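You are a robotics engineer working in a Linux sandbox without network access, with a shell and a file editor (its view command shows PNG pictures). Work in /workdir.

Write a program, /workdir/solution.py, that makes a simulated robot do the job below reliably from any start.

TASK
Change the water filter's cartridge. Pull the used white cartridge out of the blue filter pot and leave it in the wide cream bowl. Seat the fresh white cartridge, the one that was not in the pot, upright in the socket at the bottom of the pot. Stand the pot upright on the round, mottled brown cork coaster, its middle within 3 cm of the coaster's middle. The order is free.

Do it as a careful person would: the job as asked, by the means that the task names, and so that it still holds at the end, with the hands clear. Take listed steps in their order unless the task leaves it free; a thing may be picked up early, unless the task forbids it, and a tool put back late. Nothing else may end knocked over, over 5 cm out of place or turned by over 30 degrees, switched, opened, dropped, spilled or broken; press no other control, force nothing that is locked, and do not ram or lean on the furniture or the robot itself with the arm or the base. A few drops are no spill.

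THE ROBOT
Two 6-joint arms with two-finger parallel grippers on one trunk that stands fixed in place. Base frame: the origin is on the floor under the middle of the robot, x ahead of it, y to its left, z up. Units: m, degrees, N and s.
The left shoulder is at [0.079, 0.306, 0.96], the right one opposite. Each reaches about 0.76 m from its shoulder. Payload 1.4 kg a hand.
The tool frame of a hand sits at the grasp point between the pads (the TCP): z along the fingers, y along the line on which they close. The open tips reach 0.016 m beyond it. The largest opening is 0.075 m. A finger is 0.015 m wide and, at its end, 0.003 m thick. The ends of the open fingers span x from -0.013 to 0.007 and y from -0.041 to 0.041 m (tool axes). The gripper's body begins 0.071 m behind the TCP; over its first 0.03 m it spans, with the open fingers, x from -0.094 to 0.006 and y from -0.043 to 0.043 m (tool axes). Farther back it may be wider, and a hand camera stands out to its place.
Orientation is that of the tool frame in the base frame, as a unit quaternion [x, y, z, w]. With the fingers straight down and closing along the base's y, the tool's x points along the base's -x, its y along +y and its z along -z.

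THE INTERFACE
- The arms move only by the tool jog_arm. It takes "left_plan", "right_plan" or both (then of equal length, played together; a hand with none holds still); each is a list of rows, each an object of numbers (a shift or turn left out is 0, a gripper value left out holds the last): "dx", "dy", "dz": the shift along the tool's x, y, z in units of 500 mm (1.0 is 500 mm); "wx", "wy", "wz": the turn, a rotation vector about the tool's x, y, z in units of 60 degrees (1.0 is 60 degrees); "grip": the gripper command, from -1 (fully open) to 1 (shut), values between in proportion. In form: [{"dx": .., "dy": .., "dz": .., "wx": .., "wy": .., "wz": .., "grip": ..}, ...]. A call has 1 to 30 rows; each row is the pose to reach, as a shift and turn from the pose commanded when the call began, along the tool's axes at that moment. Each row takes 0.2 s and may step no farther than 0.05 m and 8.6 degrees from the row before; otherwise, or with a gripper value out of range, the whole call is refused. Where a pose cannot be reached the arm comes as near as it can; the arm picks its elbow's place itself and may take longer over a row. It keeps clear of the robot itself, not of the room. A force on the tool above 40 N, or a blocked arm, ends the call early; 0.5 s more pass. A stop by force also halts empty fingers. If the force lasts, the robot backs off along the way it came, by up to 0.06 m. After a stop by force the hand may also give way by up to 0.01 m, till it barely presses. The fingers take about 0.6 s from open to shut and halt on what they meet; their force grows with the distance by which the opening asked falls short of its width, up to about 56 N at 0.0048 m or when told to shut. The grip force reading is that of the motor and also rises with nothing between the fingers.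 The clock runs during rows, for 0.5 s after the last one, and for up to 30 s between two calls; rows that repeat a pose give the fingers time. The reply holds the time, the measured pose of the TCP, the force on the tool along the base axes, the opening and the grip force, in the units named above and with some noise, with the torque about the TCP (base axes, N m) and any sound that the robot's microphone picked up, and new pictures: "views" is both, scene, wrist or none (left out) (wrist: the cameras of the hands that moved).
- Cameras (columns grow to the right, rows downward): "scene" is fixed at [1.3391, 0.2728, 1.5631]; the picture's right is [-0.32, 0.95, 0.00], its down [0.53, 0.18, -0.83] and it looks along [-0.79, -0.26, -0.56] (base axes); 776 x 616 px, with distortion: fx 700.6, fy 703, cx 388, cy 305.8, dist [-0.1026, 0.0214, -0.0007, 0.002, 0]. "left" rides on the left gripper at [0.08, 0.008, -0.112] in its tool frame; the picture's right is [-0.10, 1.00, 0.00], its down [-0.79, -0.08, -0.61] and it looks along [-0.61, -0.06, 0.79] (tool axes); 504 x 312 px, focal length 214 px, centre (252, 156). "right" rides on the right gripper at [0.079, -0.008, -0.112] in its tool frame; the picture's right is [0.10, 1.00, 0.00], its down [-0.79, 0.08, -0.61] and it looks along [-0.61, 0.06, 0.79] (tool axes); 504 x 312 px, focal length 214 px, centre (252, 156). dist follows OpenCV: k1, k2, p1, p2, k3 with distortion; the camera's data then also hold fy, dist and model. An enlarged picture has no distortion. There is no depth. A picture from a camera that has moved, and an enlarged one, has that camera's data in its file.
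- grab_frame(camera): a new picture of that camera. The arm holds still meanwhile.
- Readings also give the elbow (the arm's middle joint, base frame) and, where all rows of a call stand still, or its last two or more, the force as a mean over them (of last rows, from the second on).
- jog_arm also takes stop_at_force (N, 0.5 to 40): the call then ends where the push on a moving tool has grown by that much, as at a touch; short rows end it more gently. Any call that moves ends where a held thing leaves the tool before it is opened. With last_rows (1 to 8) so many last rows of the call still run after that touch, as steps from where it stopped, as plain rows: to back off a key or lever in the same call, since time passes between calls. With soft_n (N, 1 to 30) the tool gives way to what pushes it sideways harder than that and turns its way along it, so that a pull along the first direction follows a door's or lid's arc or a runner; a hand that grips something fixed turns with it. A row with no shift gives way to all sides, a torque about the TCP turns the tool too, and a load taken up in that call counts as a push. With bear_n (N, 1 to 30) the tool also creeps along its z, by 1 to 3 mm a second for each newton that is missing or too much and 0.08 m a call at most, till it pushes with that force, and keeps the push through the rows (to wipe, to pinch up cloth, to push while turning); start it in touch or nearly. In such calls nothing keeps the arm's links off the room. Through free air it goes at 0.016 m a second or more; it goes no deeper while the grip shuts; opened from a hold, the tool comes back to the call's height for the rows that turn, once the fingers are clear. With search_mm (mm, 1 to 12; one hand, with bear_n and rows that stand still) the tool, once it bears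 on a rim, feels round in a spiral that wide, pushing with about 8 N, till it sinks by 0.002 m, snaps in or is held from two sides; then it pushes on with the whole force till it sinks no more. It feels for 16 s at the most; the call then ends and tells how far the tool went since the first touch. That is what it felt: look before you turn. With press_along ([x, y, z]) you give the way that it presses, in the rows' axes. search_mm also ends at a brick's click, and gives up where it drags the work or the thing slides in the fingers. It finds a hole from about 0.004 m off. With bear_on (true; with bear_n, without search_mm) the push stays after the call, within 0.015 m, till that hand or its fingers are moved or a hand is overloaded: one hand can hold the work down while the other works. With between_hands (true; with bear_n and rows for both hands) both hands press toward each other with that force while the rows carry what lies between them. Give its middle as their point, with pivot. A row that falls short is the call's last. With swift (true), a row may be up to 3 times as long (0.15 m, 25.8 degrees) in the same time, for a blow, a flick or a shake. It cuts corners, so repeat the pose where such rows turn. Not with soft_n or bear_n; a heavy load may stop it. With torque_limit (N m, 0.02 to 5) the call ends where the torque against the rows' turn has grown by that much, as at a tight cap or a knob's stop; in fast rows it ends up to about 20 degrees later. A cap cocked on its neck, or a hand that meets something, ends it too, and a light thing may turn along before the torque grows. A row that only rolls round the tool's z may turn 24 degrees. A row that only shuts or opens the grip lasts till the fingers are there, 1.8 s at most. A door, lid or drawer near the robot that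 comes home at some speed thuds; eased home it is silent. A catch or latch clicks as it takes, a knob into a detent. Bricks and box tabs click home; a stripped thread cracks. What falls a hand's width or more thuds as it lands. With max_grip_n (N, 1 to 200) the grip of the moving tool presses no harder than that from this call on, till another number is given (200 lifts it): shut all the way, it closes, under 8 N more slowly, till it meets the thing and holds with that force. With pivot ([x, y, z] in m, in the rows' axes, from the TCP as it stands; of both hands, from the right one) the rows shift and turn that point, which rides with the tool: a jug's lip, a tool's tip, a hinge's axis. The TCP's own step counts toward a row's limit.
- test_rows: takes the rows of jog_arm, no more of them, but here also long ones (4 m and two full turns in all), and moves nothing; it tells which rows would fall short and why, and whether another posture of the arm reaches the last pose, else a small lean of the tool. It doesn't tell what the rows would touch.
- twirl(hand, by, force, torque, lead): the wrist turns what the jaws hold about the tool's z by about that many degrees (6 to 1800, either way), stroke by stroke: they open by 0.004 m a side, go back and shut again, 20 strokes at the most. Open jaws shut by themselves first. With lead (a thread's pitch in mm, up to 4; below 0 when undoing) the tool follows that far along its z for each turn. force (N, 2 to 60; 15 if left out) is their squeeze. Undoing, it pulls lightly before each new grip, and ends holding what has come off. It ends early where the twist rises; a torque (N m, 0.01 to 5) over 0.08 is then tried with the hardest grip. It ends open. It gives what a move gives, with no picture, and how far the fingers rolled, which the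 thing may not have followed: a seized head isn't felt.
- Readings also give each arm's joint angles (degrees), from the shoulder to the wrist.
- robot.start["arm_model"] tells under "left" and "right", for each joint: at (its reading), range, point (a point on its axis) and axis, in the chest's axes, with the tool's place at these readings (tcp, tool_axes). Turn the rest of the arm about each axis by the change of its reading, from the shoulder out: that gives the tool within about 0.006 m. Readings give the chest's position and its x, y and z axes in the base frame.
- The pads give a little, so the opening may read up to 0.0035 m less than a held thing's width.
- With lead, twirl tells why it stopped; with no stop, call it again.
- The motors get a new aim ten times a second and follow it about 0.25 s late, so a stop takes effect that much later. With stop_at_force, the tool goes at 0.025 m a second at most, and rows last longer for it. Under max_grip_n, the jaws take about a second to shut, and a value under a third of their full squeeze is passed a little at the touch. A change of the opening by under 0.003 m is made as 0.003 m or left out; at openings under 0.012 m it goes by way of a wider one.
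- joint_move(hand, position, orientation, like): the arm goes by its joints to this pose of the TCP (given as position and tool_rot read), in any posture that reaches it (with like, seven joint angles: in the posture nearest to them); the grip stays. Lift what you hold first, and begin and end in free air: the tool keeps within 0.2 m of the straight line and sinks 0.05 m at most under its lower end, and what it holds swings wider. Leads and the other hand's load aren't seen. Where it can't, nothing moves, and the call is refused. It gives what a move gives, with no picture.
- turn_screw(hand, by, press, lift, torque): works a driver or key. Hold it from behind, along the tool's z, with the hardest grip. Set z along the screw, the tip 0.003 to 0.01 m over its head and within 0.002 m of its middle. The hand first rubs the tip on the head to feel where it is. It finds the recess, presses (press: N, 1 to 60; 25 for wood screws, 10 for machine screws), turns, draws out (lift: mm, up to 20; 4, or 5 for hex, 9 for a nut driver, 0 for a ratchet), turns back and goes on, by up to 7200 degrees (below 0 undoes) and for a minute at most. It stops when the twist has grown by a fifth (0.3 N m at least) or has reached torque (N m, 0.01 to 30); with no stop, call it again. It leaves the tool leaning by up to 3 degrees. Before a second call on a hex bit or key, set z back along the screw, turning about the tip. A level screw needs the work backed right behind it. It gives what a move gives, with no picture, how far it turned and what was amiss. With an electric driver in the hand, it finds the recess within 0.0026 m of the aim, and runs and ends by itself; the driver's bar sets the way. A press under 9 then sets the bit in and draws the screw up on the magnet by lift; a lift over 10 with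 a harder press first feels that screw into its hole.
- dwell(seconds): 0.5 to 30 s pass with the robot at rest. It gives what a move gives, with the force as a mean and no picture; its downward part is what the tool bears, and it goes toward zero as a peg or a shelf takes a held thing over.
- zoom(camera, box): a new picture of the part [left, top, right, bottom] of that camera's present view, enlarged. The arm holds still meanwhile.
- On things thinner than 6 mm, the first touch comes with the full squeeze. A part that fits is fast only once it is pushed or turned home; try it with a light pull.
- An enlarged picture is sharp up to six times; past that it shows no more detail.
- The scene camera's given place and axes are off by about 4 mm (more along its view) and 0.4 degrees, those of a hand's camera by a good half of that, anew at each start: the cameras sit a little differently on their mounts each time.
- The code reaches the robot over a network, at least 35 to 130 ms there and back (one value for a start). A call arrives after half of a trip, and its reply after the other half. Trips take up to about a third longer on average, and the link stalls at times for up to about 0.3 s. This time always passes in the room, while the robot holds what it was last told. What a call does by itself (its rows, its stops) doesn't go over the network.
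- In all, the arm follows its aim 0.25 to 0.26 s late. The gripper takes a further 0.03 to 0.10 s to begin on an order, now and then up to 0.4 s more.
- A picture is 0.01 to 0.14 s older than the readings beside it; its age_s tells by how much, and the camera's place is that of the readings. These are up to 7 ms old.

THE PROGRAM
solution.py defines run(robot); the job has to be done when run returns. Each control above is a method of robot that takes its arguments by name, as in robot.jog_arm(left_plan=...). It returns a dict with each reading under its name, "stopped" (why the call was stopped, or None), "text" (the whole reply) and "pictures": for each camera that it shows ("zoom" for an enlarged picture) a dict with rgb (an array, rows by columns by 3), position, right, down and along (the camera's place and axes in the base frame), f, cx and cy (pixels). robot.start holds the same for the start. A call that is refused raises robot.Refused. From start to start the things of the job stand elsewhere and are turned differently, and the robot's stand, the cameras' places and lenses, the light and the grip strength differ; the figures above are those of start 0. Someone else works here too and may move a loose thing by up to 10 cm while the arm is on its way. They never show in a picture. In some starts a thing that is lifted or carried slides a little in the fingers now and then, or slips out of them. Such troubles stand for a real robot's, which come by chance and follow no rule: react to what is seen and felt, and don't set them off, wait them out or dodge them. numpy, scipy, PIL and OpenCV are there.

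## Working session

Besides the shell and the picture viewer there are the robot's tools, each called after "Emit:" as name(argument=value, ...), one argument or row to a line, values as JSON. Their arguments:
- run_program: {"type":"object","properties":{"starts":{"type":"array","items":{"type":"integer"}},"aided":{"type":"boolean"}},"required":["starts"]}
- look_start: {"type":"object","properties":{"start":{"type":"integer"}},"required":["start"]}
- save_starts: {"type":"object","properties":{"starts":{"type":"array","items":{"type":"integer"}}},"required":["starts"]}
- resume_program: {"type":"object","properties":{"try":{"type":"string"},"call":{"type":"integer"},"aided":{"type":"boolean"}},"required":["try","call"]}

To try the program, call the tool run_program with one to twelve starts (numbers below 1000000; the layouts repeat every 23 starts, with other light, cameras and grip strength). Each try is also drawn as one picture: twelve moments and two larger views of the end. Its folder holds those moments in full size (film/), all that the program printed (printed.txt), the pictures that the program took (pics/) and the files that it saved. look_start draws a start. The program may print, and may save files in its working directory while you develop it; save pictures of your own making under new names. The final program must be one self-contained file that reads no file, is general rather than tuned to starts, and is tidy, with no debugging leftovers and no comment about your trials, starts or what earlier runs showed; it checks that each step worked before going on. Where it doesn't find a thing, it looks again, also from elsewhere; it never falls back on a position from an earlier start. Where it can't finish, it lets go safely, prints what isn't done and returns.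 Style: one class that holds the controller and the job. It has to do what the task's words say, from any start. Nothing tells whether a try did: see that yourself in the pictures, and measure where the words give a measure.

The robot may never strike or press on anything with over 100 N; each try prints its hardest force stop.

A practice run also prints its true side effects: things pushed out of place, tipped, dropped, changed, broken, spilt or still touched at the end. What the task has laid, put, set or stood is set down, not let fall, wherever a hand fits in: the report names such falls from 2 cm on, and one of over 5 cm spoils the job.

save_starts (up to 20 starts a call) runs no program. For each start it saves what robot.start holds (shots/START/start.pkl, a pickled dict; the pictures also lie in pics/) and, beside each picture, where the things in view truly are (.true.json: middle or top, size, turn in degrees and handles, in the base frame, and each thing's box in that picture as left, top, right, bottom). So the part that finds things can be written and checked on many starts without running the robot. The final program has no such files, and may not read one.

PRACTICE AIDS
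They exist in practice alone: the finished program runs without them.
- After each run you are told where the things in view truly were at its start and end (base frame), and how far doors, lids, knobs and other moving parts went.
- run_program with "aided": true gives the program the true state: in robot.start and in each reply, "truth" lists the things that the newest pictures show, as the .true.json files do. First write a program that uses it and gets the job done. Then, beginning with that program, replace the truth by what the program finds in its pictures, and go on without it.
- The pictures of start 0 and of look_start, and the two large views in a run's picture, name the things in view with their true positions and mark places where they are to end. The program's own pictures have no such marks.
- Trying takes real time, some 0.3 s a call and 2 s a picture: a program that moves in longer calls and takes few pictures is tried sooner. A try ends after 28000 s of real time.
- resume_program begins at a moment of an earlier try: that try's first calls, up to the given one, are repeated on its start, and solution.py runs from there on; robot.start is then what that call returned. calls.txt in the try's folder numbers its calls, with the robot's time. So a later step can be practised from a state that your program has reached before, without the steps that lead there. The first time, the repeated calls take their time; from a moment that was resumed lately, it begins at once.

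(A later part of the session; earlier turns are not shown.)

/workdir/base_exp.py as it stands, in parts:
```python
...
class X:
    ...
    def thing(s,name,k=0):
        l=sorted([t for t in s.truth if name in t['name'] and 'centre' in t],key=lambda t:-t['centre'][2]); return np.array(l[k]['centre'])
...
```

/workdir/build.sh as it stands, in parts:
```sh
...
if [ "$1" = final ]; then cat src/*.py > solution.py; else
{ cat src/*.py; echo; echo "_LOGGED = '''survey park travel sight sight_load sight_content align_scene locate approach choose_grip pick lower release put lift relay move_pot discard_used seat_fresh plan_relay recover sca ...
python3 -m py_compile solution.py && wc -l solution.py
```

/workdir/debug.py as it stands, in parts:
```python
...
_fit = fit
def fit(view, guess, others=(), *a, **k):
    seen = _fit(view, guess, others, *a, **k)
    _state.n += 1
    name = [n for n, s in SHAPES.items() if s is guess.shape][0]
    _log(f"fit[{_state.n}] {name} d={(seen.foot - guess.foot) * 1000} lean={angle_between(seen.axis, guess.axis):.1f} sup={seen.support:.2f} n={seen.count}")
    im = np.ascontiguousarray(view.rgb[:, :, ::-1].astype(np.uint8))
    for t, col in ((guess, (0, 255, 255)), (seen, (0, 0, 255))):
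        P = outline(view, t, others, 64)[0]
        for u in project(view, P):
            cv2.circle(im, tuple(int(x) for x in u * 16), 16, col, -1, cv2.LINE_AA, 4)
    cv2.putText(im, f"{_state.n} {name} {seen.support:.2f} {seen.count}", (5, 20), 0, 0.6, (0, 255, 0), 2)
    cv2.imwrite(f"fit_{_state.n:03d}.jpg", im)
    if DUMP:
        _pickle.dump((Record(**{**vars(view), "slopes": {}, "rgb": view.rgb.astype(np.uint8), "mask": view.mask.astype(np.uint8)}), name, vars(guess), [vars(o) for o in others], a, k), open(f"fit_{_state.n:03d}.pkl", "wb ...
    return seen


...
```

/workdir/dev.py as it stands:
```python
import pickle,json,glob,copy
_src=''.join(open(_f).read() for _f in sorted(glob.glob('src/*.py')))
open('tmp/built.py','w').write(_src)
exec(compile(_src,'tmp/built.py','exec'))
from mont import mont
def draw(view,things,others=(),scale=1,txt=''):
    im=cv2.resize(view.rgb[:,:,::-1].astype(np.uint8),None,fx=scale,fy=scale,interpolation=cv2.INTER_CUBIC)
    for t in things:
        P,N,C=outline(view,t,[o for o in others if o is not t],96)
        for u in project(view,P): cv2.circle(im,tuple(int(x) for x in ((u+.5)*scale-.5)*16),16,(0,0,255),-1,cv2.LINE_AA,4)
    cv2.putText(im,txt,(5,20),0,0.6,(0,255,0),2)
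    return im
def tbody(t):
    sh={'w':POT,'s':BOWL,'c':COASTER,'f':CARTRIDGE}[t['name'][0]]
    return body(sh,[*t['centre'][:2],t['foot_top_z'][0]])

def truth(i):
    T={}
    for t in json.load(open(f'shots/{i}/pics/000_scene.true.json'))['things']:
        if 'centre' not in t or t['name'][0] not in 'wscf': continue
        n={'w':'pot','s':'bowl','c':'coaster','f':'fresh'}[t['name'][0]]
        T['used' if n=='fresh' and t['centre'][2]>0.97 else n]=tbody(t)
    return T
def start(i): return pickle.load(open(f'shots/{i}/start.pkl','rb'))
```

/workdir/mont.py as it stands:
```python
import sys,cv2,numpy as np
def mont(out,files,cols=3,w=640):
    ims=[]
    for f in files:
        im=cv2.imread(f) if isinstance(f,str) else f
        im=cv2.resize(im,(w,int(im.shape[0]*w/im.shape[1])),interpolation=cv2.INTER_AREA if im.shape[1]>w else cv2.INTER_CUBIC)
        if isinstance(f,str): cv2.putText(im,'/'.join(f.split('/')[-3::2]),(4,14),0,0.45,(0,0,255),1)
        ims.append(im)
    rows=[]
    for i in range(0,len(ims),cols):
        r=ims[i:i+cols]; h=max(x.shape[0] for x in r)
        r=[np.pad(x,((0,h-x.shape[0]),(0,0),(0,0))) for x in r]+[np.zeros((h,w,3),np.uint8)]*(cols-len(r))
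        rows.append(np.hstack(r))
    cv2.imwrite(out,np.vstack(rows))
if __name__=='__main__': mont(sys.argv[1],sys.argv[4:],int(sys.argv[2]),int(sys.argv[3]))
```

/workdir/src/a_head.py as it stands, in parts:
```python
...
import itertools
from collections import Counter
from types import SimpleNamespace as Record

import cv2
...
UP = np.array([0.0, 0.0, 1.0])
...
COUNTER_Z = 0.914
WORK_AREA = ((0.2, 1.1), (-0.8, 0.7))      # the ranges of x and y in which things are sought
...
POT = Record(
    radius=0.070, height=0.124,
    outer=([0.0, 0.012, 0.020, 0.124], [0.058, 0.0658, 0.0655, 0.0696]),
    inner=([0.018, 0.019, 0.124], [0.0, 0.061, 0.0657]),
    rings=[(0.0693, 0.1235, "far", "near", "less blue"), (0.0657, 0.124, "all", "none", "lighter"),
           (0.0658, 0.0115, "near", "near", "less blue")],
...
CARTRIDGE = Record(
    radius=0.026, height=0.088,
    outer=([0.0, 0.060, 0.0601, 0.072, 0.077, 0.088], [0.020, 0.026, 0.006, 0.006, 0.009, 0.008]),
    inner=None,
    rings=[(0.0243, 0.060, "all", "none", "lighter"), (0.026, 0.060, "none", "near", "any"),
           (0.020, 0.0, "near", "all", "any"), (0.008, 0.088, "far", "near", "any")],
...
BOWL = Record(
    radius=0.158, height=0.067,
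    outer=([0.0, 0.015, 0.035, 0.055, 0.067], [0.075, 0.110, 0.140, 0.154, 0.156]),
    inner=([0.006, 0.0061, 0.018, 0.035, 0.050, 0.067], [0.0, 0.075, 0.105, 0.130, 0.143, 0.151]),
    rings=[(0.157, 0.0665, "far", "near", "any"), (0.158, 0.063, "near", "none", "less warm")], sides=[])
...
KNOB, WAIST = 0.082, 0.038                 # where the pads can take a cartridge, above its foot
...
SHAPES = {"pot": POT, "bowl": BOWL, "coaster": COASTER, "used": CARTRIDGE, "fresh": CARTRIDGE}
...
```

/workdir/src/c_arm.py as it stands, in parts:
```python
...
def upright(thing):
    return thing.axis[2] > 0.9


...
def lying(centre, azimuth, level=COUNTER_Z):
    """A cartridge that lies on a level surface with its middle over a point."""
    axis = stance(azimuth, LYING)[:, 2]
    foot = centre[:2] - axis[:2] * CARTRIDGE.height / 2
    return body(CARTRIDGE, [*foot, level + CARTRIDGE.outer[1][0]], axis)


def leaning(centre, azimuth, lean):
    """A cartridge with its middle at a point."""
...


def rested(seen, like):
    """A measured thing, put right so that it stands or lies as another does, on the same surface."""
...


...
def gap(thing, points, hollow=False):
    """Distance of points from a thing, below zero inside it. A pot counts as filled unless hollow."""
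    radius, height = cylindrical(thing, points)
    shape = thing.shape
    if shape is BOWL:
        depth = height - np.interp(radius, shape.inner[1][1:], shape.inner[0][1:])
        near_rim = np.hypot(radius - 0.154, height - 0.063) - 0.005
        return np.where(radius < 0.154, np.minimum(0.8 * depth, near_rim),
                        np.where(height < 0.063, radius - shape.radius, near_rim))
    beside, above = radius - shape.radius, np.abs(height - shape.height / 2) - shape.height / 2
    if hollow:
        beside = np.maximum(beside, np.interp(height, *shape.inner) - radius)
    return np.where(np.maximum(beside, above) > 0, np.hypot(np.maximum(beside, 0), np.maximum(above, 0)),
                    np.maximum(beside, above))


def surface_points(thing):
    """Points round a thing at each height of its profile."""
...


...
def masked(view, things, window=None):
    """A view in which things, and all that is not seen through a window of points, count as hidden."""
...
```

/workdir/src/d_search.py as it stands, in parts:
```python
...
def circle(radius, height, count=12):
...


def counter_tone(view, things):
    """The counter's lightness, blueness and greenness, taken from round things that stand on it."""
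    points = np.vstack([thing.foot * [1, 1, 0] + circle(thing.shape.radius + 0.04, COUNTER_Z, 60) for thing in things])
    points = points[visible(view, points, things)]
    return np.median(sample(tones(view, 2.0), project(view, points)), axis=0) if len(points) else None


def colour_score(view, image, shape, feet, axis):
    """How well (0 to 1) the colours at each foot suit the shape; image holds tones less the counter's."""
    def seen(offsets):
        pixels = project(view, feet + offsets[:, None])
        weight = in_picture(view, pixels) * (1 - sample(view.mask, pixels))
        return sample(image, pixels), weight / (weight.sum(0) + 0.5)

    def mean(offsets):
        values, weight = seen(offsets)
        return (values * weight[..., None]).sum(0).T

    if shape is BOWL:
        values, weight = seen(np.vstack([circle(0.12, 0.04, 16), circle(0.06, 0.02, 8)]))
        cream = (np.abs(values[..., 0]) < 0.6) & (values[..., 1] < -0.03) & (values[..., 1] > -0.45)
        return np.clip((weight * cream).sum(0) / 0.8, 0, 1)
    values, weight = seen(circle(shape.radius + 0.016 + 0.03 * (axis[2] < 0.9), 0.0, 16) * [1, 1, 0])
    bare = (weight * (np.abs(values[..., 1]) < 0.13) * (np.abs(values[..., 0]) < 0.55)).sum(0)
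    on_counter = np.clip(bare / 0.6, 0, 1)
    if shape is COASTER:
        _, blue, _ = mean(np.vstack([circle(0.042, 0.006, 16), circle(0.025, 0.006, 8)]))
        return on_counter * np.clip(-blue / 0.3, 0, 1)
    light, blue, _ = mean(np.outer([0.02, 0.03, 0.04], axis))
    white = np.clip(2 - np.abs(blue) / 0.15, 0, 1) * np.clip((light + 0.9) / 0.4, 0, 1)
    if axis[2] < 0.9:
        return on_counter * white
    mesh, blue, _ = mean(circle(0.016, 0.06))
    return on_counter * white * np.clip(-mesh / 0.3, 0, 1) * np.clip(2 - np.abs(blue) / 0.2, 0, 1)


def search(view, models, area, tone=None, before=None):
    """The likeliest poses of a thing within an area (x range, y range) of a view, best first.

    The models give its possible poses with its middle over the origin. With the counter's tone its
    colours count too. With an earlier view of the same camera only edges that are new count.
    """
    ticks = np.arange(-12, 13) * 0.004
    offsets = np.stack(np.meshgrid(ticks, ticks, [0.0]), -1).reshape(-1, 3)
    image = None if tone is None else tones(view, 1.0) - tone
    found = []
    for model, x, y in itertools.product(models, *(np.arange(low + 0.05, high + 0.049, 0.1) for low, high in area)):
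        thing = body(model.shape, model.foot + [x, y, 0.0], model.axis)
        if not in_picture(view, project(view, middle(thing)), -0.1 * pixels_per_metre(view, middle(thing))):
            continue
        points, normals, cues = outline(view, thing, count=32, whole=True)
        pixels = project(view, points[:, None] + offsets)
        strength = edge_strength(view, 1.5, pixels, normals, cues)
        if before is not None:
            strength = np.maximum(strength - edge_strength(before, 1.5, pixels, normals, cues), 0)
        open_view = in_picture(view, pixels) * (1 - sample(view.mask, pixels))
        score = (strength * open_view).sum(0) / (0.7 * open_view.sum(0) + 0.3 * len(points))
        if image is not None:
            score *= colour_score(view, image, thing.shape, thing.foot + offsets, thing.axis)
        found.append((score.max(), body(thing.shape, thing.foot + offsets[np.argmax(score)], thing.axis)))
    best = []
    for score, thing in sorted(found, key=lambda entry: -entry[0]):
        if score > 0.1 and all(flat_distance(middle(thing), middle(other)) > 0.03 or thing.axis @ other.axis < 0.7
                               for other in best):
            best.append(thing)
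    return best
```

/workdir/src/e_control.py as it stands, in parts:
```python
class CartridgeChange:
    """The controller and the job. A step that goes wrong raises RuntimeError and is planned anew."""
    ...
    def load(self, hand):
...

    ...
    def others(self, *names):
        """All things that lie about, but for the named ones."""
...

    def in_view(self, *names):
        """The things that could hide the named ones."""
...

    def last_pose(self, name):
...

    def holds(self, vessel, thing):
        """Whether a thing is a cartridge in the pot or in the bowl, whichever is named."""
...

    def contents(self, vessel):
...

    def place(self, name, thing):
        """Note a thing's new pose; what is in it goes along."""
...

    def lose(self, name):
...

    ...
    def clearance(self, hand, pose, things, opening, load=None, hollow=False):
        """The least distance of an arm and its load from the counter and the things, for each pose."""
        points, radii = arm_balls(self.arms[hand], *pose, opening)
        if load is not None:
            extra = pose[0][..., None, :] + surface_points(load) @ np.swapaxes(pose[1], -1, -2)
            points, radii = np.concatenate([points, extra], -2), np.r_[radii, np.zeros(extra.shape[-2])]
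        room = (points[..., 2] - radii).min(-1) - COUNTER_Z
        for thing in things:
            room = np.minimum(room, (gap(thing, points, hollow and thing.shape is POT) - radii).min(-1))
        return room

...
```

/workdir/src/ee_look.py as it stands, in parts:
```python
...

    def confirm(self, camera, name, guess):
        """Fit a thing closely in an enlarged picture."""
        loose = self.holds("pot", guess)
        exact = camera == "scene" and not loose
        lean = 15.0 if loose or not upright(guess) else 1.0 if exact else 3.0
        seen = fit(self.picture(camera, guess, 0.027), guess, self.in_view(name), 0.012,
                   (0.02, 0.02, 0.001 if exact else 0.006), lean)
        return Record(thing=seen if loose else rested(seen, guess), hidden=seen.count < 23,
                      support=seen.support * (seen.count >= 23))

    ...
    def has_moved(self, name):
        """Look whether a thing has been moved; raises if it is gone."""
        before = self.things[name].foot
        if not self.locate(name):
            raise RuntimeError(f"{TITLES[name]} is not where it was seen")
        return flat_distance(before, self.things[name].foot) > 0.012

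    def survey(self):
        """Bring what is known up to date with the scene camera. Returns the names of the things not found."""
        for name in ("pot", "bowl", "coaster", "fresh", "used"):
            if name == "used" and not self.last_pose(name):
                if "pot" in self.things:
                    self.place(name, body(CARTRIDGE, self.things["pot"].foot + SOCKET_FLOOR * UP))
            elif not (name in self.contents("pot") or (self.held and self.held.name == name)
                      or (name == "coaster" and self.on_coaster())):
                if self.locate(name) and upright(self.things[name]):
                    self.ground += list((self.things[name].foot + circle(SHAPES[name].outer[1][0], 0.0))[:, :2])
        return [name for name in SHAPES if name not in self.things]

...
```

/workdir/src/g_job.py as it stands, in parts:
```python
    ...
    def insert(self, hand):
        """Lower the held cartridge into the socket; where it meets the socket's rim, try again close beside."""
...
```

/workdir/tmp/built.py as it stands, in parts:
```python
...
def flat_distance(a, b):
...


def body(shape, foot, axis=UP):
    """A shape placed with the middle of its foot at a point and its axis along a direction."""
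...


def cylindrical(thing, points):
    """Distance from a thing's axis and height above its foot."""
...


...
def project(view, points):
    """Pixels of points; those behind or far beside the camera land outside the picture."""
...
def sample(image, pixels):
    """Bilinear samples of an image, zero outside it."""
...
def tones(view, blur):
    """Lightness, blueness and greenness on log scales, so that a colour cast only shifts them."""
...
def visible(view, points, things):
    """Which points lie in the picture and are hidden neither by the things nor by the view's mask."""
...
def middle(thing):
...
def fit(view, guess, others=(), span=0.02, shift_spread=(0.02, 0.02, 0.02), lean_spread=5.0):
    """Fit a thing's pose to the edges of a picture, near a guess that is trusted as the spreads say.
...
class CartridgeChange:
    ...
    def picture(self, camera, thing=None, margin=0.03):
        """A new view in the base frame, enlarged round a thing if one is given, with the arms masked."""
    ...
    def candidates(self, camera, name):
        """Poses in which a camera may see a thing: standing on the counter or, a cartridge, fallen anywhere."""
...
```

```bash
        self.line(hand, (goal[0] + start * UP, goal[1]), 0.008, within, 5)
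        heights = []
        for _ in range(25 + int(start / 0.005)):
            position, axes = self.pose(hand)
            heights.append(position[2] - goal[0][2])
            pressing = self.aims[hand][0][2] < self.read_pose(hand)[0][2] - 0.002
            if heights[-1] < -beyond or (pressing and len(heights) > 2 and heights[-3] - heights[-1] < 0.003):
                break
            self.follow(hand, straight((position, axes), (np.r_[goal[0][:2], position[2] - 0.005], goal[1])), 0.005)
        return heights[-1]

    def back_off(self, hand, opening):
        """Open the fingers and draw them back along themselves."""
        self.set_opening(hand, opening)
        self.shift(hand, -0.055 * self.pose(hand)[1][:, 2])

    def release(self, hand, level):
        """Let go of the load where it rests, on a surface at a level."""
        self.follow(hand, straight(self.pose(hand), self.pose(hand)), 0.005, relax=True)
        held, thing, self.held = self.held, self.carried(), None
        self.place(held.name, body(thing.shape, [*thing.foot[:2], level]) if upright(thing) or thing.shape is POT
                   else lying(middle(thing), foot_azimuth(thing), level))
        self.back_off(hand, opening_for(held.load))

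    def put(self, hand, purpose, mark=None):
        """Carry the load to where purpose plans it and set it down; mark names the thing that this depends on."""
        name = self.held.name
        for _ in range(3):
            plan = purpose(hand, name, self.held.load)
            if plan.cost >= UNFIT:
                raise RuntimeError(f"{TITLES[name]} cannot be put there as it is held")
            self.travel(hand, tool_for(self.held.load, plan.foot + CARRY * UP, plan.frame), 0.02)
            if not (mark and self.has_moved(mark)):
                break
        self.sight_load(hand)
        goal = tool_for(self.held.load, plan.foot, plan.frame)
        level = surface_points(moved(self.held.load, *goal))[:, 2].min()
        if self.lower(hand, goal) > 0.018:
            raise RuntimeError(f"something is in the way of {TITLES[name]}")
        self.release(hand, level)

    def relay(self, name, purpose, bearable=1.4):
        """Put a thing at a handier spot if it is awkward to take it straight to its end. Returns whether."""
        direct = self.plan_pick(name, purpose).cost
        target = self.plan_relay(name, purpose, direct) if direct > bearable else None
        if target:
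            self.put(self.pick(name, self.putting(target)), self.putting(target))
        return target is not None

    def insert(self, hand):
        """Lower the held cartridge into the socket; where it meets the socket's rim, try again close beside."""
        def above(height, frame, offset=(0.0, 0.0, 0.0)):
            return tool_for(self.held.load, self.things["pot"].foot + height * UP + frame @ offset, frame)

        plan = self.plan_socket(hand, self.held.name, self.held.load)
        if plan.cost >= UNFIT:
            raise RuntimeError("the socket is out of reach")
        self.travel(hand, above(OVER_POT, plan.entry), 0.02)
        self.sight_load(hand)
        for height, span, lean in ((0.085, 0.015, 2.0), (0.06, 0.008, 0.4)):
            self.line(hand, above(height, plan.frame), 0.01, 0.004)
            self.sight(hand, "pot", span, lean)
        for offset in [np.zeros(3), *(0.004 * heading([0, 180, 60, 240, 120, 300])), *circle(0.008, 0.0, 8)]:
            goal = above(SOCKET_FLOOR, plan.frame, offset)
            if self.lower(hand, goal, SOCKET_TOP - SOCKET_FLOOR + 0.01, 0.002, 0.01) < 0.008:
                return
            self.shift(hand, 0.015 * UP, 0.008)
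        raise RuntimeError("the cartridge does not go into the socket")

    def recover(self):
        """After a trouble: put down what is held, and draw the hands back from what they touch."""
        if self.held:
            hand, name = self.held.hand, self.held.name
            self.lift(hand)
            self.survey()
            spots = self.free_spots(name)[:12]
            targets = [self.things[name], *(body(SHAPES[name], spot) for spot in spots)]
            if not upright(self.carried()) and name != "pot":
                targets += [lying(spot, azimuth) for spot in spots[::3] for azimuth in range(0, 360, 45)]
            purposes = [self.putting(target) for target in targets]
            self.put(hand, min(purposes, key=lambda purpose: purpose(hand, name, self.held.load).cost))
        for hand in HANDS:
            pose, width = self.pose(hand), self.width(hand)
            if pose[0][2] > COUNTER_Z and self.clearance(hand, pose, self.others(), width) < 0.01:
                if width > 0.002:
                    self.back_off(hand, max(GRIP_OPENING, min(width + 0.005, FULL_OPENING)))
                else:
                    self.shift(hand, 0.04 * UP)

    def let_go(self):
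        """Set down what is still held right where it is, and take the hands away."""
        if self.held:
            hand, (position, axes) = self.held.hand, self.pose(self.held.hand)
            height = surface_points(self.carried())[:, 2].min() - COUNTER_Z
            self.lower(hand, (position - height * UP, axes), height)
            self.release(hand, COUNTER_Z)
        for hand in HANDS:
            self.park(hand)

    # ------------------------------------------------------------ the job

    def move_pot(self):
        if not self.relay("pot", self.plan_coaster):
            self.put(self.pick("pot", self.plan_coaster), self.plan_coaster, "coaster")

    def discard_used(self):
        if not self.relay("used", self.plan_bowl, UNFIT / 4):
            self.put(self.pick("used", self.plan_bowl), self.plan_bowl, "bowl")

    def seat_fresh(self):
        if self.relay("fresh", self.plan_socket):
            return
        hand = self.pick("fresh", self.plan_socket)
        frame = self.plan_socket(hand, "fresh", self.held.load).frame
        near = tool_for(self.held.load, self.things["pot"].foot + 0.09 * UP, frame)
        self.travel(hand, self.look_pose(hand, "pot", near), 0.025)
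        self.sight(hand, "pot", 0.04)
        self.sight_load(hand)
        self.insert(hand)
        near = self.pose(hand)
        self.release(hand, self.things["pot"].foot[2] + SOCKET_FLOOR)
        self.travel(hand, self.look_pose(hand, "pot", near))
        self.sight_content(self.sight(hand, "pot", 0.015), "fresh")

    def undone(self):
        """The parts of the job that are not done, each with its step and the things that it needs."""
        parts = [(self.on_coaster(), self.move_pot, {"pot", "coaster"}, "the pot is not on the coaster"),
                 ("used" in self.contents("bowl"), self.discard_used, {"used", "bowl", "pot"},
                  "the used cartridge is not in the bowl"),
                 (self.seated("fresh"), self.seat_fresh, {"fresh", "pot"}, "the fresh cartridge is not in the socket")]
        return [Record(step=step, needs=needs, words=words) for done, step, needs, words in parts if not done]

    def next_step(self):
        """The step that is due, or None when there is none that can be taken."""
        steps = [part.step for part in self.undone() if part.needs <= set(self.things)]
        if "used" in self.contents("pot"):
            steps = [step for step in steps if step != self.seat_fresh]
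            if steps == [self.move_pot, self.discard_used]:
                later = self.cost_with("pot", self.pot_target(), lambda: self.plan_pick("used", self.plan_bowl))
                if self.plan_pick("used", self.plan_bowl).cost + 1 < later:
                    steps.reverse()
        return min(steps, key=lambda step: self.troubles[step] // 4, default=None)

    def run(self):
        """Look, take the step that is due and look again, till the job is done or nothing more can be."""
        for _ in range(24):
            step = None
            try:
                self.recover()
                self.look_around()
                step = self.next_step()
                if step is None:
                    break
                step()
            except (RuntimeError, self.robot.Refused) as trouble:
                print(f"Trouble: {trouble}.")
                self.troubles[step] += 1
        try:
            self.let_go()
        except (RuntimeError, self.robot.Refused) as trouble:
            print(f"Trouble: {trouble}.")
        for name in SHAPES.keys() - self.things.keys():
            print(f"Not found: {TITLES[name]}.")
        print("\n".join(f"Not done: {part.words}." for part in self.undone()) or "The job is done.")


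def run(robot):
    CartridgeChange(robot).run()
E
sed -i "s/survey park travel.*insert'''/survey park travel sight sight_load sight_content align_scene locate approach choose_grip pick lower release put lift relay move_pot discard_used seat_fresh plan_relay recover scan insert has_moved let_go'''/" build.sh
sed -i "s/c.putting(c.pot_target())/c.plan_coaster/" t5.py; ./build.sh; python3 t5.py 0 4 8 13 15 19
```

```text
1643 solution.py
 0 pot r 0.00 r0.51 t45 sw-0 ro-0 o40 | used now 1.86 later l 1.23 r0.41 t50 sw0 ro0 o40 rho0.045 lean18 | fresh r 0.93 r0.67 t60 sw0 ro0 o40 1s
 4 pot r 0.33 r0.62 t55 sw-16 ro0 o40 | used now 99.00 later l 0.31 r0.43 t45 sw-0 ro0 o40 rho0.045 lean5 | fresh l 17.42 r0.72 t70 sw-0 ro-34 o40 via [0.65 0.1 ]r 2.73 r0.76 t85 sw15 ro-36 o40 then l 0.13 r0.62 t50 sw0 ro0 o40 2s
 8 pot l 0.00 r0.52 t45 sw-0 ro-0 o40 | used now 1.32 later l 1.17 r0.36 t50 sw0 ro-0 o40 rho0.060 lean11 | fresh r 4.32 r0.71 t65 sw15 ro-32 o40 via [0.53 0.02]r 0.20 r0.72 t75 sw0 ro0 o40 then l 0.00 r0.55 t45 sw0 ro0 o40 2s
13 pot l 0.23 r0.63 t55 sw-1 ro0 o40 | used now 5.62 later l 3.77 r0.48 t50 sw0 ro0 o40 rho0.085 lean31 | fresh UNFIT via [0.57 0.02]r 0.03 r0.61 t50 sw0 ro0 o40 then l 0.12 r0.58 t50 sw0 ro0 o40 2s
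15 pot r 0.17 r0.51 t50 sw-0 ro0 o40 | used now 2.73 later l 1.36 r0.49 t50 sw0 ro0 o40 rho0.045 lean18 | fresh UNFIT via [ 0.53 -0.1 ]r 3.07 r0.76 t85 sw15 ro-36 o40 then l 0.12 r0.62 t50 sw0 ro0 o40 2s
19 pot r 0.00 r0.41 t45 sw2 ro0 o40 | used now 1.65 later l 1.54 r0.55 t50 sw-0 ro0 o40 rho0.045 lean17 | fresh r 0.46 r0.65 t55 sw-0 ro0 o40 1s
```

```bash
cd /workdir; wc -l src/* solution.py; python3 -m py_compile solution.py && echo ok; cat t4.py; ls runs/012_start19/pics | grep scene; ls runs/012_start13/pics | grep scene;  ls runs/012_start3/pics | grep scene; grep "truth" runs/012_start19/log.txt | tail -6;  grep "truth" runs/012_start13/log.txt | tail -6
```

```text
    55 src/a_head.py
   254 src/b_vision.py
   247 src/c_arm.py
    74 src/d_search.py
   260 src/e_control.py
   201 src/ee_look.py
   177 src/f_plan.py
   244 src/g_job.py
  1643 solution.py
  3155 total
ok
from dev import *
import sys,time
ims=[]
for i in range(int(sys.argv[1]),int(sys.argv[2])):
    s=start(i); T=truth(i); v=make_view(s['pictures']['scene']); t0=time.time()
    for h in HANDS:
        p=np.array(s[h+'_position']); R=Rotation.from_quat(s[h+'_tool_rot']).as_matrix()
        arm=make_arm(s['arm_model'][h],np.array(s['chest position']),make_view(s['pictures'][h]),p,R)
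        q,_=solve_joints(arm,p,R); pp,RR,ch=solve_pose(arm,q)
        if i==0: print(np.degrees(arm.limits).round(1).tolist(),np.degrees(q).round(1),pp-p,np.abs(RR-R).max(),ch[1],s[h+'_elbow'],arm.hinge,arm.link)
        paint_mask(v,*arm_balls(arm,p,R,0.075))
    o=f'{i:2d}'; F={}
    for n,sh in (('pot',POT),('bowl',BOWL),('coaster',COASTER),('fresh',CARTRIDGE)):
        tone=counter_tone(v,[F['pot'],F['bowl']]) if n in('coaster','fresh') else None
        r=search(v,sh,tone); F[n]=r[0][1]
        if n=='pot': paint_mask(v,things=[F[n]])
        e=flat_distance(F[n].foot,T[n].foot)*1e3 if n in T else -1
        o+=f' | {n[:4]} {r[0][0]:.2f} {r[1][0]:.2f} {e:3.0f}'+('!!!' if e>22 or e<0 else '')
    print(o,'%.1fs'%(time.time()-t0),flush=True)
    if i in (10,17,19): 
        v.rgb[v.mask>0]*=0.6; v.mask*=0; ims.append(draw(v,F.values()))
if ims: mont('tmp/a.png',ims,3,660)
000_scene.json
000_scene.png
001_scene.json
001_scene.png
003_scene.json
003_scene.png
005_scene.json
005_scene.png
007_scene.json
007_scene.png
057_scene.json
057_scene.png
105_scene.json
105_scene.png
128_scene.json
128_scene.png
131_scene.json
131_scene.png
143_scene.json
143_scene.png
146_scene.json
146_scene.png
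000_scene.json
000_scene.png
001_scene.json
001_scene.png
003_scene.json
003_scene.png
005_scene.json
005_scene.png
007_scene.json
007_scene.png
061_scene.json
061_scene.png
109_scene.json
109_scene.png
120_scene.json
120_scene.png
122_scene.json
122_scene.png
135_scene.json
135_scene.png
137_scene.json
137_scene.png
000_scene.json
000_scene.png
001_scene.json
001_scene.png
003_scene.json
003_scene.png
005_scene.json
005_scene.png
007_scene.json
007_scene.png
037_scene.json
037_scene.png
065_scene.json
065_scene.png
109_scene.json
109_scene.png
125_scene.json
125_scene.png
129_scene.json
129_scene.png
169_scene.json
169_scene.png
192_scene.json
192_scene.png
195_scene.json
195_scene.png
234_scene.json
234_scene.png
255_scene.json
255_scene.png
258_scene.json
258_scene.png
306_scene.json
306_scene.png
   truth cork coaster [0.43, -0.103, 0.917] [0.914, 0.92] {'tilt': 0}
   truth filter cartridge [0.724, 0.008, 0.964] [0.92, 1.008] {'tilt': 0}
   truth stoneware fruit bowl [0.77, 0.027, 0.948] [0.914, 0.981] {'tilt': 0}
   truth filter cartridge' [0.755, -0.367, 0.939] [0.898, 0.98] {'tilt': 84}
   truth water filter pot [0.433, -0.115, 0.982] [0.92, 1.044] {'tilt': 0}
   truth cork coaster [0.43, -0.103, 0.917] [0.914, 0.92] {'tilt': 0}
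   truth cork coaster [0.533, 0.219, 0.917] [0.914, 0.92] {'tilt': 0}
   truth filter cartridge [0.538, 0.224, 0.975] [0.934, 1.016] {'tilt': 98}
   truth stoneware fruit bowl [0.918, 0.255, 0.948] [0.914, 0.981] {'tilt': 0}
   truth filter cartridge' [0.659, -0.17, 0.958] [0.914, 1.002] {'tilt': 0}
   truth water filter pot [0.539, 0.223, 0.982] [0.92, 1.044] {'tilt': 0}
   truth cork coaster [0.533, 0.219, 0.917] [0.914, 0.92] {'tilt': 0}
```

```bash
cd /workdir; cat > t7.py <<'E'
from dev import *
import sys,time
def pic(path):
    j=json.load(open(path+'.json')); j['rgb']=cv2.imread(path+'.png')[:,:,::-1]; return j
def at(run,n):
    st,calls=pickle.load(open(f'runs/{run}/calls.pkl','rb'))
    p=pic(f'runs/{run}/pics/{n:03d}_scene')
    p={**st['pictures']['scene'],'rgb':p['rgb']}
    c=CartridgeChange(Record(start=st,grab_frame=lambda camera:{'pictures':{'scene':p}}))
    for name,k,r in calls[:n]:
        if name=='jog_arm': c.reading=r
    return c
if __name__=='__main__':
  ims=[]
  for run,n,name,things,last,true in (('012_start19',128,'fresh',dict(pot=[.433,-.115,.92],coaster=[.43,-.103,.914],bowl=[.77,.027,.914],used=[.724,.008,.92]),[.66,-.3,.914],[.755,-.367]),
     ('012_start13',135,'used',dict(pot=[.539,.223,.92],coaster=[.533,.219,.914],bowl=[.918,.255,.914],fresh=[.659,-.17,.914]),[.58,.23,.914],[.538,.224])):
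    c=at(run,n); c.things={k:body(SHAPES[k],v) for k,v in things.items()}; c.astray[name]=body(CARTRIDGE,last)
    v=c.picture('scene')
    for k in ('pot','bowl'):
        s=fit(v,c.things[k],[],0.03,(.02,.02,.001),1.); c.things[k]=rested(s,c.things[k])
    t0=time.time()
    for g in c.candidates('scene',name):
        s=fit(v,g,c.in_view(name),0.008,(.02,.02,.006),15.)
        print(run,middle(g).round(3),g.axis.round(2),'err %.0f'%(1000*flat_distance(middle(g),[*true,0])),'sup %.2f n %d'%(s.support,s.count),s.axis.round(2),'%.1fs'%(time.time()-t0))
        if s.support>0.5:
            u=project(v,middle(s)).astype(int); im=draw(v,[s],c.in_view(name),4); ims.append(np.ascontiguousarray(im[max(0,u[1]*4-200):u[1]*4+200,max(0,u[0]*4-200):u[0]*4+200]))
  mont('tmp/m.png',ims[:10],5,300)
E
python3 t7.py
cat > t4.py <<'E'
from dev import *
import sys,time
for i in range(int(sys.argv[1]),int(sys.argv[2])):
    s=start(i); T=truth(i); t0=time.time()
    c=CartridgeChange(Record(start=s,grab_frame=lambda camera:s))
    o=f'{i:2d}'; bad=False
    for n in ('pot','bowl','coaster','fresh'):
        g=next(c.candidates('scene',n),None)
        e=flat_distance(g.foot,T[n].foot)*1e3 if g and n in T else -1
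        if g: c.place(n,g)
        bad|=e>24 or e<0; o+=f' | {n[:4]} {e:3.0f}'
    if bad or i%20==0: print(o,'%.1fs'%(time.time()-t0),flush=True)
E
python3 t4.py 0 80
```

```text
012_start19 [ 0.51  -0.434  0.958] [0. 0. 1.] err 254 sup 0.36 n 191 [0.07 0.13 0.99] 1.1s
012_start19 [ 0.738 -0.43   0.958] [0. 0. 1.] err 65 sup 0.41 n 189 [0.07 0.11 0.99] 1.2s
012_start19 [0.986 0.21  0.958] [0. 0. 1.] err 622 sup 0.47 n 193 [0.2  0.02 0.98] 1.2s
012_start19 [ 0.442 -0.174  0.958] [0. 0. 1.] err 368 sup 0.51 n 96 [-0.03 -0.01  1.  ] 1.3s
012_start19 [0.734 0.024 0.944] [0.7 0.7 0.1] err 392 sup 0.73 n 135 [0.75 0.62 0.2 ] 2.2s
012_start19 [0.718 0.008 0.964] [0. 0. 1.] err 377 sup 0.89 n 142 [0.05 0.03 1.  ] 2.3s
012_start19 [ 0.76  -0.364  0.938] [ 0.86 -0.5   0.1 ] err 6 sup 0.88 n 196 [ 0.86 -0.49  0.14] 14.1s
012_start19 [ 0.448 -0.008  0.938] [-0.86 -0.5   0.1 ] err 472 sup 0.00 n 7 [-0.79 -0.55  0.28] 14.1s
012_start19 [ 0.452 -0.032  0.938] [ 0.86 -0.5   0.1 ] err 452 sup 0.07 n 15 [ 0.88 -0.46  0.09] 14.2s
012_start19 [0.736 0.024 0.938] [0.7 0.7 0.1] err 391 sup 0.80 n 111 [0.73 0.62 0.27] 14.2s
012_start19 [ 0.418 -0.13   0.986] [ 0.29  0.51 -0.81] err 412 sup 0.98 n 64 [ 0.3   0.47 -0.83] 15.1s
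012_start19 [ 0.422 -0.134  0.986] [-0.6  -0.55 -0.59] err 407 sup 0.81 n 109 [-0.61 -0.54 -0.58] 15.2s
012_start19 [ 0.418 -0.122  0.986] [-0.29 -0.9   0.31] err 417 sup 0.68 n 117 [-0.33 -0.86  0.4 ] 15.3s
012_start19 [ 0.418 -0.138  0.986] [-0.51 -0.29  0.81] err 408 sup 0.78 n 89 [-0.52 -0.34  0.78] 15.3s
012_start13 [0.394 0.398 0.958] [0. 0. 1.] err 226 sup 0.40 n 189 [-0.   -0.01  1.  ] 1.1s
012_start13 [0.398 0.11  0.958] [0. 0. 1.] err 181 sup 0.45 n 162 [0.01 0.06 1.  ] 1.2s
012_start13 [ 0.398 -0.79   0.958] [0. 0. 1.] err 1024 sup 0.37 n 193 [-0.13 -0.14  0.98] 1.2s
012_start13 [0.394 0.298 0.958] [0. 0. 1.] err 162 sup 0.41 n 170 [0.11 0.02 0.99] 1.3s
012_start13 [0.568 0.25  0.938] [-0.  -1.   0.1] err 40 sup 0.87 n 93 [-0.01 -0.99  0.14] 13.2s
012_start13 [0.476 0.182 0.938] [-0.26  0.96  0.1 ] err 75 sup 0.91 n 95 [-0.28  0.96  0.06] 13.2s
012_start13 [0.412 0.238 0.938] [-0.  -1.   0.1] err 127 sup 0.00 n 0 [-0.  -1.   0.1] 13.3s
012_start13 [0.58  0.262 0.938] [ 0.96 -0.26  0.1 ] err 57 sup 0.57 n 110 [ 0.96 -0.28  0.08] 13.3s
012_start13 [0.535 0.217 0.986] [-0.75 -0.29 -0.59] err 8 sup 0.95 n 60 [-0.74 -0.2  -0.64] 14.1s
012_start13 [0.547 0.221 0.986] [ 0.59 -0.   -0.81] err 10 sup 0.88 n 101 [ 0.6  -0.14 -0.79] 14.1s
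012_start13 [0.511 0.237 0.986] [-0.9   0.29 -0.31] err 30 sup 0.85 n 80 [-0.89  0.22 -0.41] 14.2s
012_start13 [0.555 0.241 0.986] [-0.51  0.29 -0.81] err 24 sup 0.98 n 41 [-0.47  0.21 -0.86] 14.2s
 0 | pot   6 | bowl   9 | coas   7 | fres   5 2.7s
20 | pot  11 | bowl   6 | coas  12 | fres   9 2.3s
40 | pot   8 | bowl  16 | coas  10 | fres   9 2.3s
50 | pot   7 | bowl 618 | coas   4 | fres   4 3.2s
60 | pot   4 | bowl   6 | coas   6 | fres   8 2.5s
67 | pot  18 | bowl  12 | coas  17 | fres  24 3.0s
```

View /workdir/tmp/m.png

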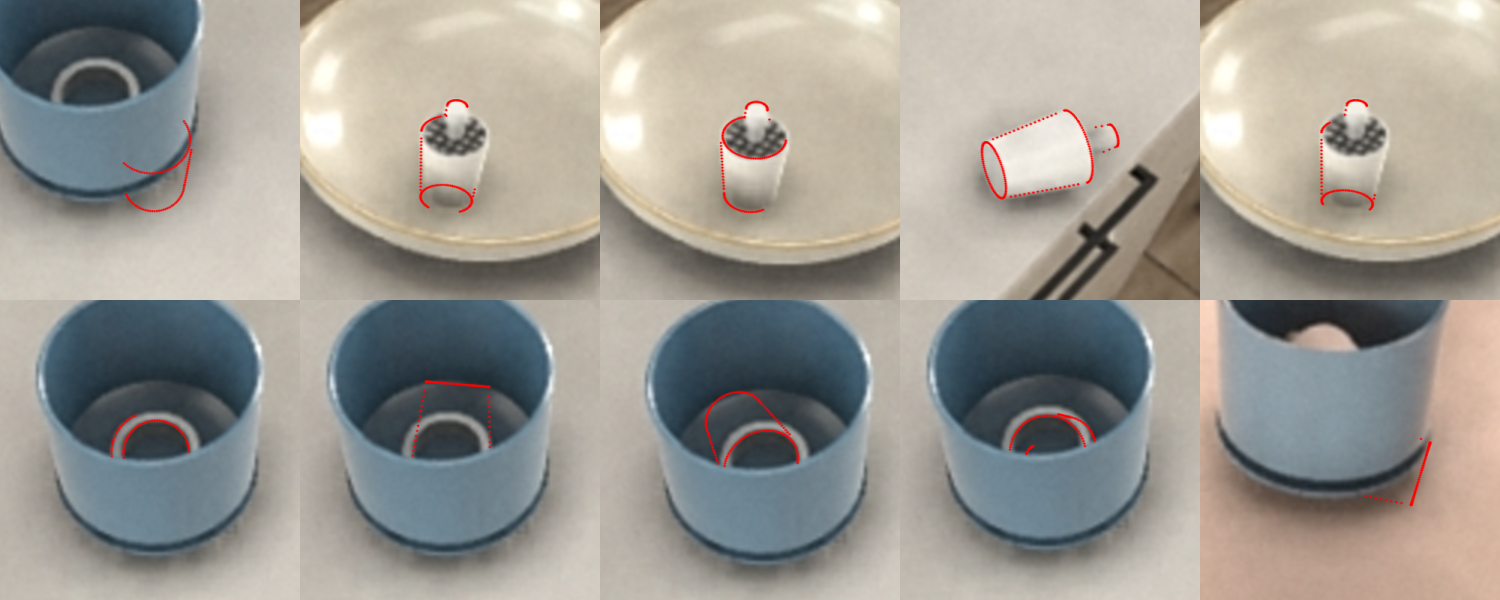

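```bash
cd /workdir; for n in pot bowl coaster used; do echo $n $(for r in runs/012_*; do grep -m1 "fit.* $n " $r/log.txt | sed 's/.*sup=//; s/ n=/\//'; done); done
cat > tmp/a.py <<'E'
import sys; sys.path.insert(0,'/workdir')
from dev import *
i=50
s=start(i); T=truth(i); c=CartridgeChange(Record(start=s,grab_frame=lambda camera:s))
c.place('pot',next(c.candidates('scene','pot')))
v=c.picture('scene'); G=list(c.candidates('scene','bowl'))
tone=counter_tone(v,[c.things['pot']]); print(tone,T['bowl'].foot)
for g in G+[T['bowl']]:
    f=fit(v,g,[],0.012,(.02,.02,.001),1.); print(g.foot,f.support,f.count,colour_score(v,tones(v,1.)-tone,BOWL,g.foot[None],UP))
cv2.imwrite('tmp/m.png',draw(v,G))
E
python3 tmp/a.py
```

```text
pot 0.78/220 0.79/220 0.93/220 0.85/220 0.86/222 0.79/222 0.84/222 0.84/222 0.75/220 0.75/220 0.76/220 0.91/222
bowl 0.99/95 0.97/95 0.96/95 0.99/97 0.88/95 0.98/95 1.00/95 1.00/95 0.89/95 0.98/95 1.00/95 0.94/95
coaster 1.00/96 0.98/96 0.93/57 0.93/96 0.97/96 0.97/96 0.99/79 0.97/96 1.00/96 0.97/96 0.99/96 0.89/96
used 0.96/189 0.90/191 0.90/189 0.96/189 0.95/197 0.93/189 0.88/197 0.99/197 0.93/189 0.97/189 0.99/189 0.97/191
[ 5.369823   -0.07998766 -0.01190474] [0.725 0.325 0.914]
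[ 0.43  -0.218  0.914] 0.36470588235294116 85 [1.]
[ 0.474 -0.098  0.914] 0.26436781609195403 87 [0.7142857]
[ 0.582 -0.314  0.914] 0.2875 80 [1.]
[ 0.43  -0.154  0.914] 0.2289156626506024 83 [1.]
[0.725 0.325 0.914] 0.9894736842105263 95 [0.5102041]
```

View /workdir/tmp/m.png

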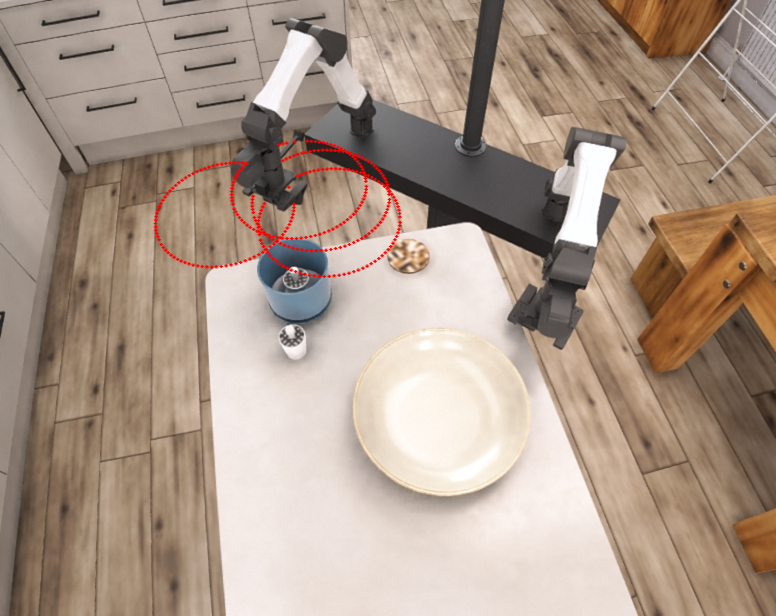

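```bash
cd /workdir; python3 - <<'E'
def sub(f,a,b):
    s=open(f).read(); assert s.count(a)==1,(f,a,s.count(a)); open(f,'w').write(s.replace(a,b))
def cut(f,a,b,new):
    s=open(f).read(); i=s.index(a); j=s.index(b,i) if b else len(s); open(f,'w').write(s[:i]+new+s[j:])
f='src/d_search.py'
cut(f,'def counter_tone','    def seen(','''def against_counter(view, things):
    """A view's tones less those of the counter, which are taken from round things that stand on it."""
    image = tones(view, 1.0)
    points = np.vstack([thing.foot * [1, 1, 0] + circle(thing.shape.radius + 0.04, COUNTER_Z, 60) for thing in things])
    points = points[visible(view, points, things)]
    return image - np.median(sample(image, project(view, points)) if len(points) else image.reshape(-1, 3), axis=0)


def white_knob(image, view, shape, feet, axis):
    """Whether something white shows where the knob of a cartridge at each foot would be."""
    pixels = project(view, feet + KNOB * axis)
    light, blue, _ = sample(image, pixels).T
    return (1 - sample(view.mask, pixels)) * (light > -0.7) * (np.abs(blue) < 0.25)


def colours_on_counter(image, view, shape, feet, axis):
    """How well (0 to 1) the colours at each foot suit a shape that rests on the counter."""
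''')
sub(f,'''(values[..., 1] < -0.03) & (values[..., 1] > -0.45)''','''(values[..., 1] < 0.02) & (values[..., 1] > -0.45)''')
sub(f,'def search(view, models, area, tone=None, before=None):','def search(view, models, area, colours=None, before=None):')
sub(f,'''    The models give its possible poses with its middle over the origin. With the counter's tone its
    colours count too. With an earlier view of the same camera only edges that are new count.''','''    The models give its possible poses with its middle over the origin. Edges count, and what the
    function colours makes of them; with an earlier view of the same camera, only edges that are new.''')
sub(f,'''    image = None if tone is None else tones(view, 1.0) - tone
''','')
sub(f,'''        if image is not None:
            score *= colour_score(view, image, thing.shape, thing.foot + offsets, thing.axis)''','''        if colours:
            score *= colours(view, thing.shape, thing.foot + offsets, thing.axis)''')
sub(f,'''        if score > 0.1 and all(flat_distance(middle(thing), middle(other)) > 0.03 or thing.axis @ other.axis < 0.7
                               for other in best):
            best.append(thing)
    return best''','''        if score > 0.08 and len(best) < 14 and all(
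                flat_distance(middle(thing), middle(other)) > 0.03 or thing.axis @ other.axis < 0.7 for other in best):
            best.append(thing)
    return best''')
sub('src/a_head.py','from collections import Counter\n','from collections import Counter\nfrom functools import partial\n')
f='src/ee_look.py'
cut(f,'    def confirm(','    def survey','''    def confirm(self, camera, name, guess, view=None):
        """Fit a resting thing closely in a view, or else in a new, enlarged picture."""
        in_pot = self.holds("pot", guess)
        exact = camera == "scene" and not in_pot
        lean = 15.0 if in_pot or not upright(guess) else 1.0 if exact else 3.0
        seen = fit(view or self.picture(camera, guess, 0.027), guess, self.in_view(name), 0.0 if view else 0.012,
                   (0.02, 0.02, 0.001 if exact else 0.006), lean)
        return Record(thing=seen if in_pot else rested(seen, guess), hidden=seen.count < 23,
                      support=seen.support * np.interp(seen.count, [22, 23, 120], [0.0, 0.85, 1.0]))

    def searches(self, camera, view, name):
        """Lists of poses in which a thing may be in a view: standing on the counter or, a cartridge, anywhere."""
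        shape, last = SHAPES[name], self.last_pose(name)
        known = [thing for thing in self.in_view(name, "used", "fresh") if thing.shape is not BOWL]
        image = against_counter(view, known) if known and shape is not POT else None
        colours = None if image is None else partial(colours_on_counter, image)
        clear = masked(view, [thing for thing in self.in_view(name, *self.contents(name))
                              if thing.shape in (POT, CARTRIDGE)])
        area = middle(last)[:2, None] + np.array([-0.35, 0.35] if shape is CARTRIDGE else [-0.2, 0.2]) if last else WORK_AREA
        yield search(clear, [body(shape, COUNTER_Z * UP)], area, colours)
        if shape is not CARTRIDGE:
            return
        if "pot" in self.things and set(self.contents("pot")) <= {name}:
            pot = self.things["pot"]
            models = [leaning((pot.foot[2] + 0.068) * UP, azimuth, lean) for lean in range(0, 57, 14)
                      for azimuth in np.linspace(0, 360, lean // 3 + 1, endpoint=False)]
            opening = masked(view, [], pot.foot + circle(POT.inner[1][-1] - 0.003, POT.height, 24))
            found = search(opening, models, pot.foot[:2, None] + [-0.05, 0.05], partial(white_knob, image))
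            yield [guess for guess in found if cylindrical(pot, surface_points(guess))[0].max() < POT.radius]
        before = self.scene if camera == "scene" and last else None
        azimuths = range(0, 360, 15)
        if "bowl" in self.things:
            floor = self.things["bowl"].foot + BOWL.inner[0][0] * UP
            models = [body(shape, floor[2] * UP), *(lying(np.zeros(3), azimuth, floor[2]) for azimuth in azimuths)]
            found = search(clear, models, floor[:2, None] + [-0.1, 0.1], None, before)
            yield [guess for guess in found if self.holds("bowl", guess)]
        yield search(clear, [lying(np.zeros(3), azimuth) for azimuth in azimuths], area, colours, before)

    def candidates(self, camera, name):
        """The poses that a camera's whole view makes likely for a thing, and that leave room for the others."""
        view = self.picture(camera)
        for guesses in self.searches(camera, view, name):
            if SHAPES[name] is CARTRIDGE:
                guesses = [guess for guess in guesses if all(
                    gap(other, middle(guess), guess.foot[2] > COUNTER_Z + 0.01 and guess.axis[2] > 0.5) > 0.012
                    for other in self.others(name, "coaster", "bowl"))]
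            fits = sorted((self.confirm(camera, name, guess, view) for guess in guesses), key=lambda seen: -seen.support)
            yield from (seen.thing for seen in fits[:3] if seen.support > 0.45)

    def locate(self, name, camera="scene"):
        """Find a thing where it was, unless that place is hidden, or else anywhere in a camera's view."""
        enough = 0.5 if name == "pot" else 0.65
        plain = 0.8 if SHAPES[name] is CARTRIDGE else enough
        best = self.confirm(camera, name, self.things[name]) if name in self.things else Record(support=0, hidden=False)
        if best.hidden:
            return True
        if best.support < plain:
            for guess in self.candidates(camera, name):
                best = max(best, self.confirm(camera, name, guess), key=lambda seen: seen.support)
                if best.support > plain:
                    break
        if best.support >= enough:
            self.place(name, best.thing)
        return best.support >= enough

    def has_moved(self, name):
        """Look whether a thing is now somewhere else."""
        before = self.things[name].foot
        return self.locate(name) and flat_distance(before, self.things[name].foot) > 0.012

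''')
sub(f,'''                if self.locate(name) and upright(self.things[name]):
''','''                if not self.locate(name):
                    self.lose(name)
                elif upright(self.things[name]):
''')
sub(f,'''gap(other, middle(guess), guess.foot[2] > COUNTER_Z + 0.01 and guess.axis[2] > 0.5) > 0.012
                    for other in self.others(name, "coaster", "bowl"))]''','''gap(other, middle(guess), hollow=middle(guess)[2] > COUNTER_Z + 0.06) > 0.012
                    for other in self.others(name, "coaster", "bowl"))]''')
sub('src/c_arm.py','''    if hollow:
''','''    if hollow and shape is POT:
''')
sub('src/e_control.py','hollow and thing.shape is POT) - radii','hollow) - radii')
sub('src/g_job.py','{"fresh", "pot"}, "the fresh cartridge is not in the socket")]','{"fresh", "pot", "used"},\n                  "the fresh cartridge is not in the socket")]')
sub('debug.py','''    seen = _fit(view, guess, others, *a, **k)
''','''    seen = _fit(view, guess, others, *a, **k)
    if a and a[0] == 0:
        return seen
''')
E
sed -i 's/e>24/e>26/' t4.py; python3 t7.py; python3 t4.py 0 80
```

```text
012_start19 [ 0.409 -0.14   0.988] [ 0.4  -0.32  0.86] err 414 sup 0.74 n 78 [ 0.4  -0.32  0.86] 1.4s
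012_start19 [ 0.426 -0.116  0.989] [ 0.09 -0.79  0.6 ] err 414 sup 0.51 n 154 [ 0.09 -0.79  0.61] 1.5s
012_start19 [ 0.758 -0.365  0.938] [ 0.87 -0.49  0.1 ] err 4 sup 0.88 n 196 [ 0.86 -0.49  0.14] 14.4s
012_start19 [ 0.446 -0.013  0.938] [-0.83 -0.55  0.1 ] err 470 sup 0.00 n 7 [-0.83 -0.55  0.1 ] 14.4s
012_start19 [ 0.755 -0.347  0.938] [0.61 0.78 0.1 ] err 20 sup 0.54 n 196 [0.59 0.77 0.24] 14.5s
012_start13 [0.396 0.113 0.958] [0. 0. 1.] err 180 sup 0.46 n 162 [0.01 0.06 1.  ] 1.0s
012_start13 [0.549 0.241 0.987] [ 0.29 -0.4   0.87] err 21 sup 0.71 n 59 [ 0.33 -0.33  0.88] 1.5s
012_start13 [0.515 0.228 0.988] [ 0.81 -0.16  0.56] err 23 sup 0.60 n 99 [ 0.81 -0.15  0.56] 1.5s
012_start13 [0.55  0.21  0.989] [0.31 0.47 0.83] err 19 sup 0.47 n 70 [0.35 0.43 0.83] 1.6s
012_start13 [0.419 0.169 0.938] [-0.29  0.95  0.1 ] err 131 sup 1.00 n 84 [-0.29  0.95  0.07] 14.6s
012_start13 [0.391 0.15  0.938] [-0.99  0.08  0.1 ] err 164 sup 1.00 n 40 [-0.98  0.1   0.17] 14.6s
012_start13 [0.381 0.248 0.938] [-0.98 -0.17  0.1 ] err 159 sup 1.00 n 31 [-0.98 -0.16  0.1 ] 14.7s
 0 | pot   7 | bowl   6 | coas   6 | fres   5 3.6s
20 | pot  10 | bowl   7 | coas  11 | fres   8 3.5s
23 | pot   9 | bowl   9 | coas   9 | fres 421 4.4s
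36 | pot   4 | bowl   5 | coas   5 | fres 297 3.5s
40 | pot   8 | bowl  14 | coas  10 | fres  11 2.8s
60 | pot   5 | bowl   6 | coas   6 | fres   6 2.7s
```

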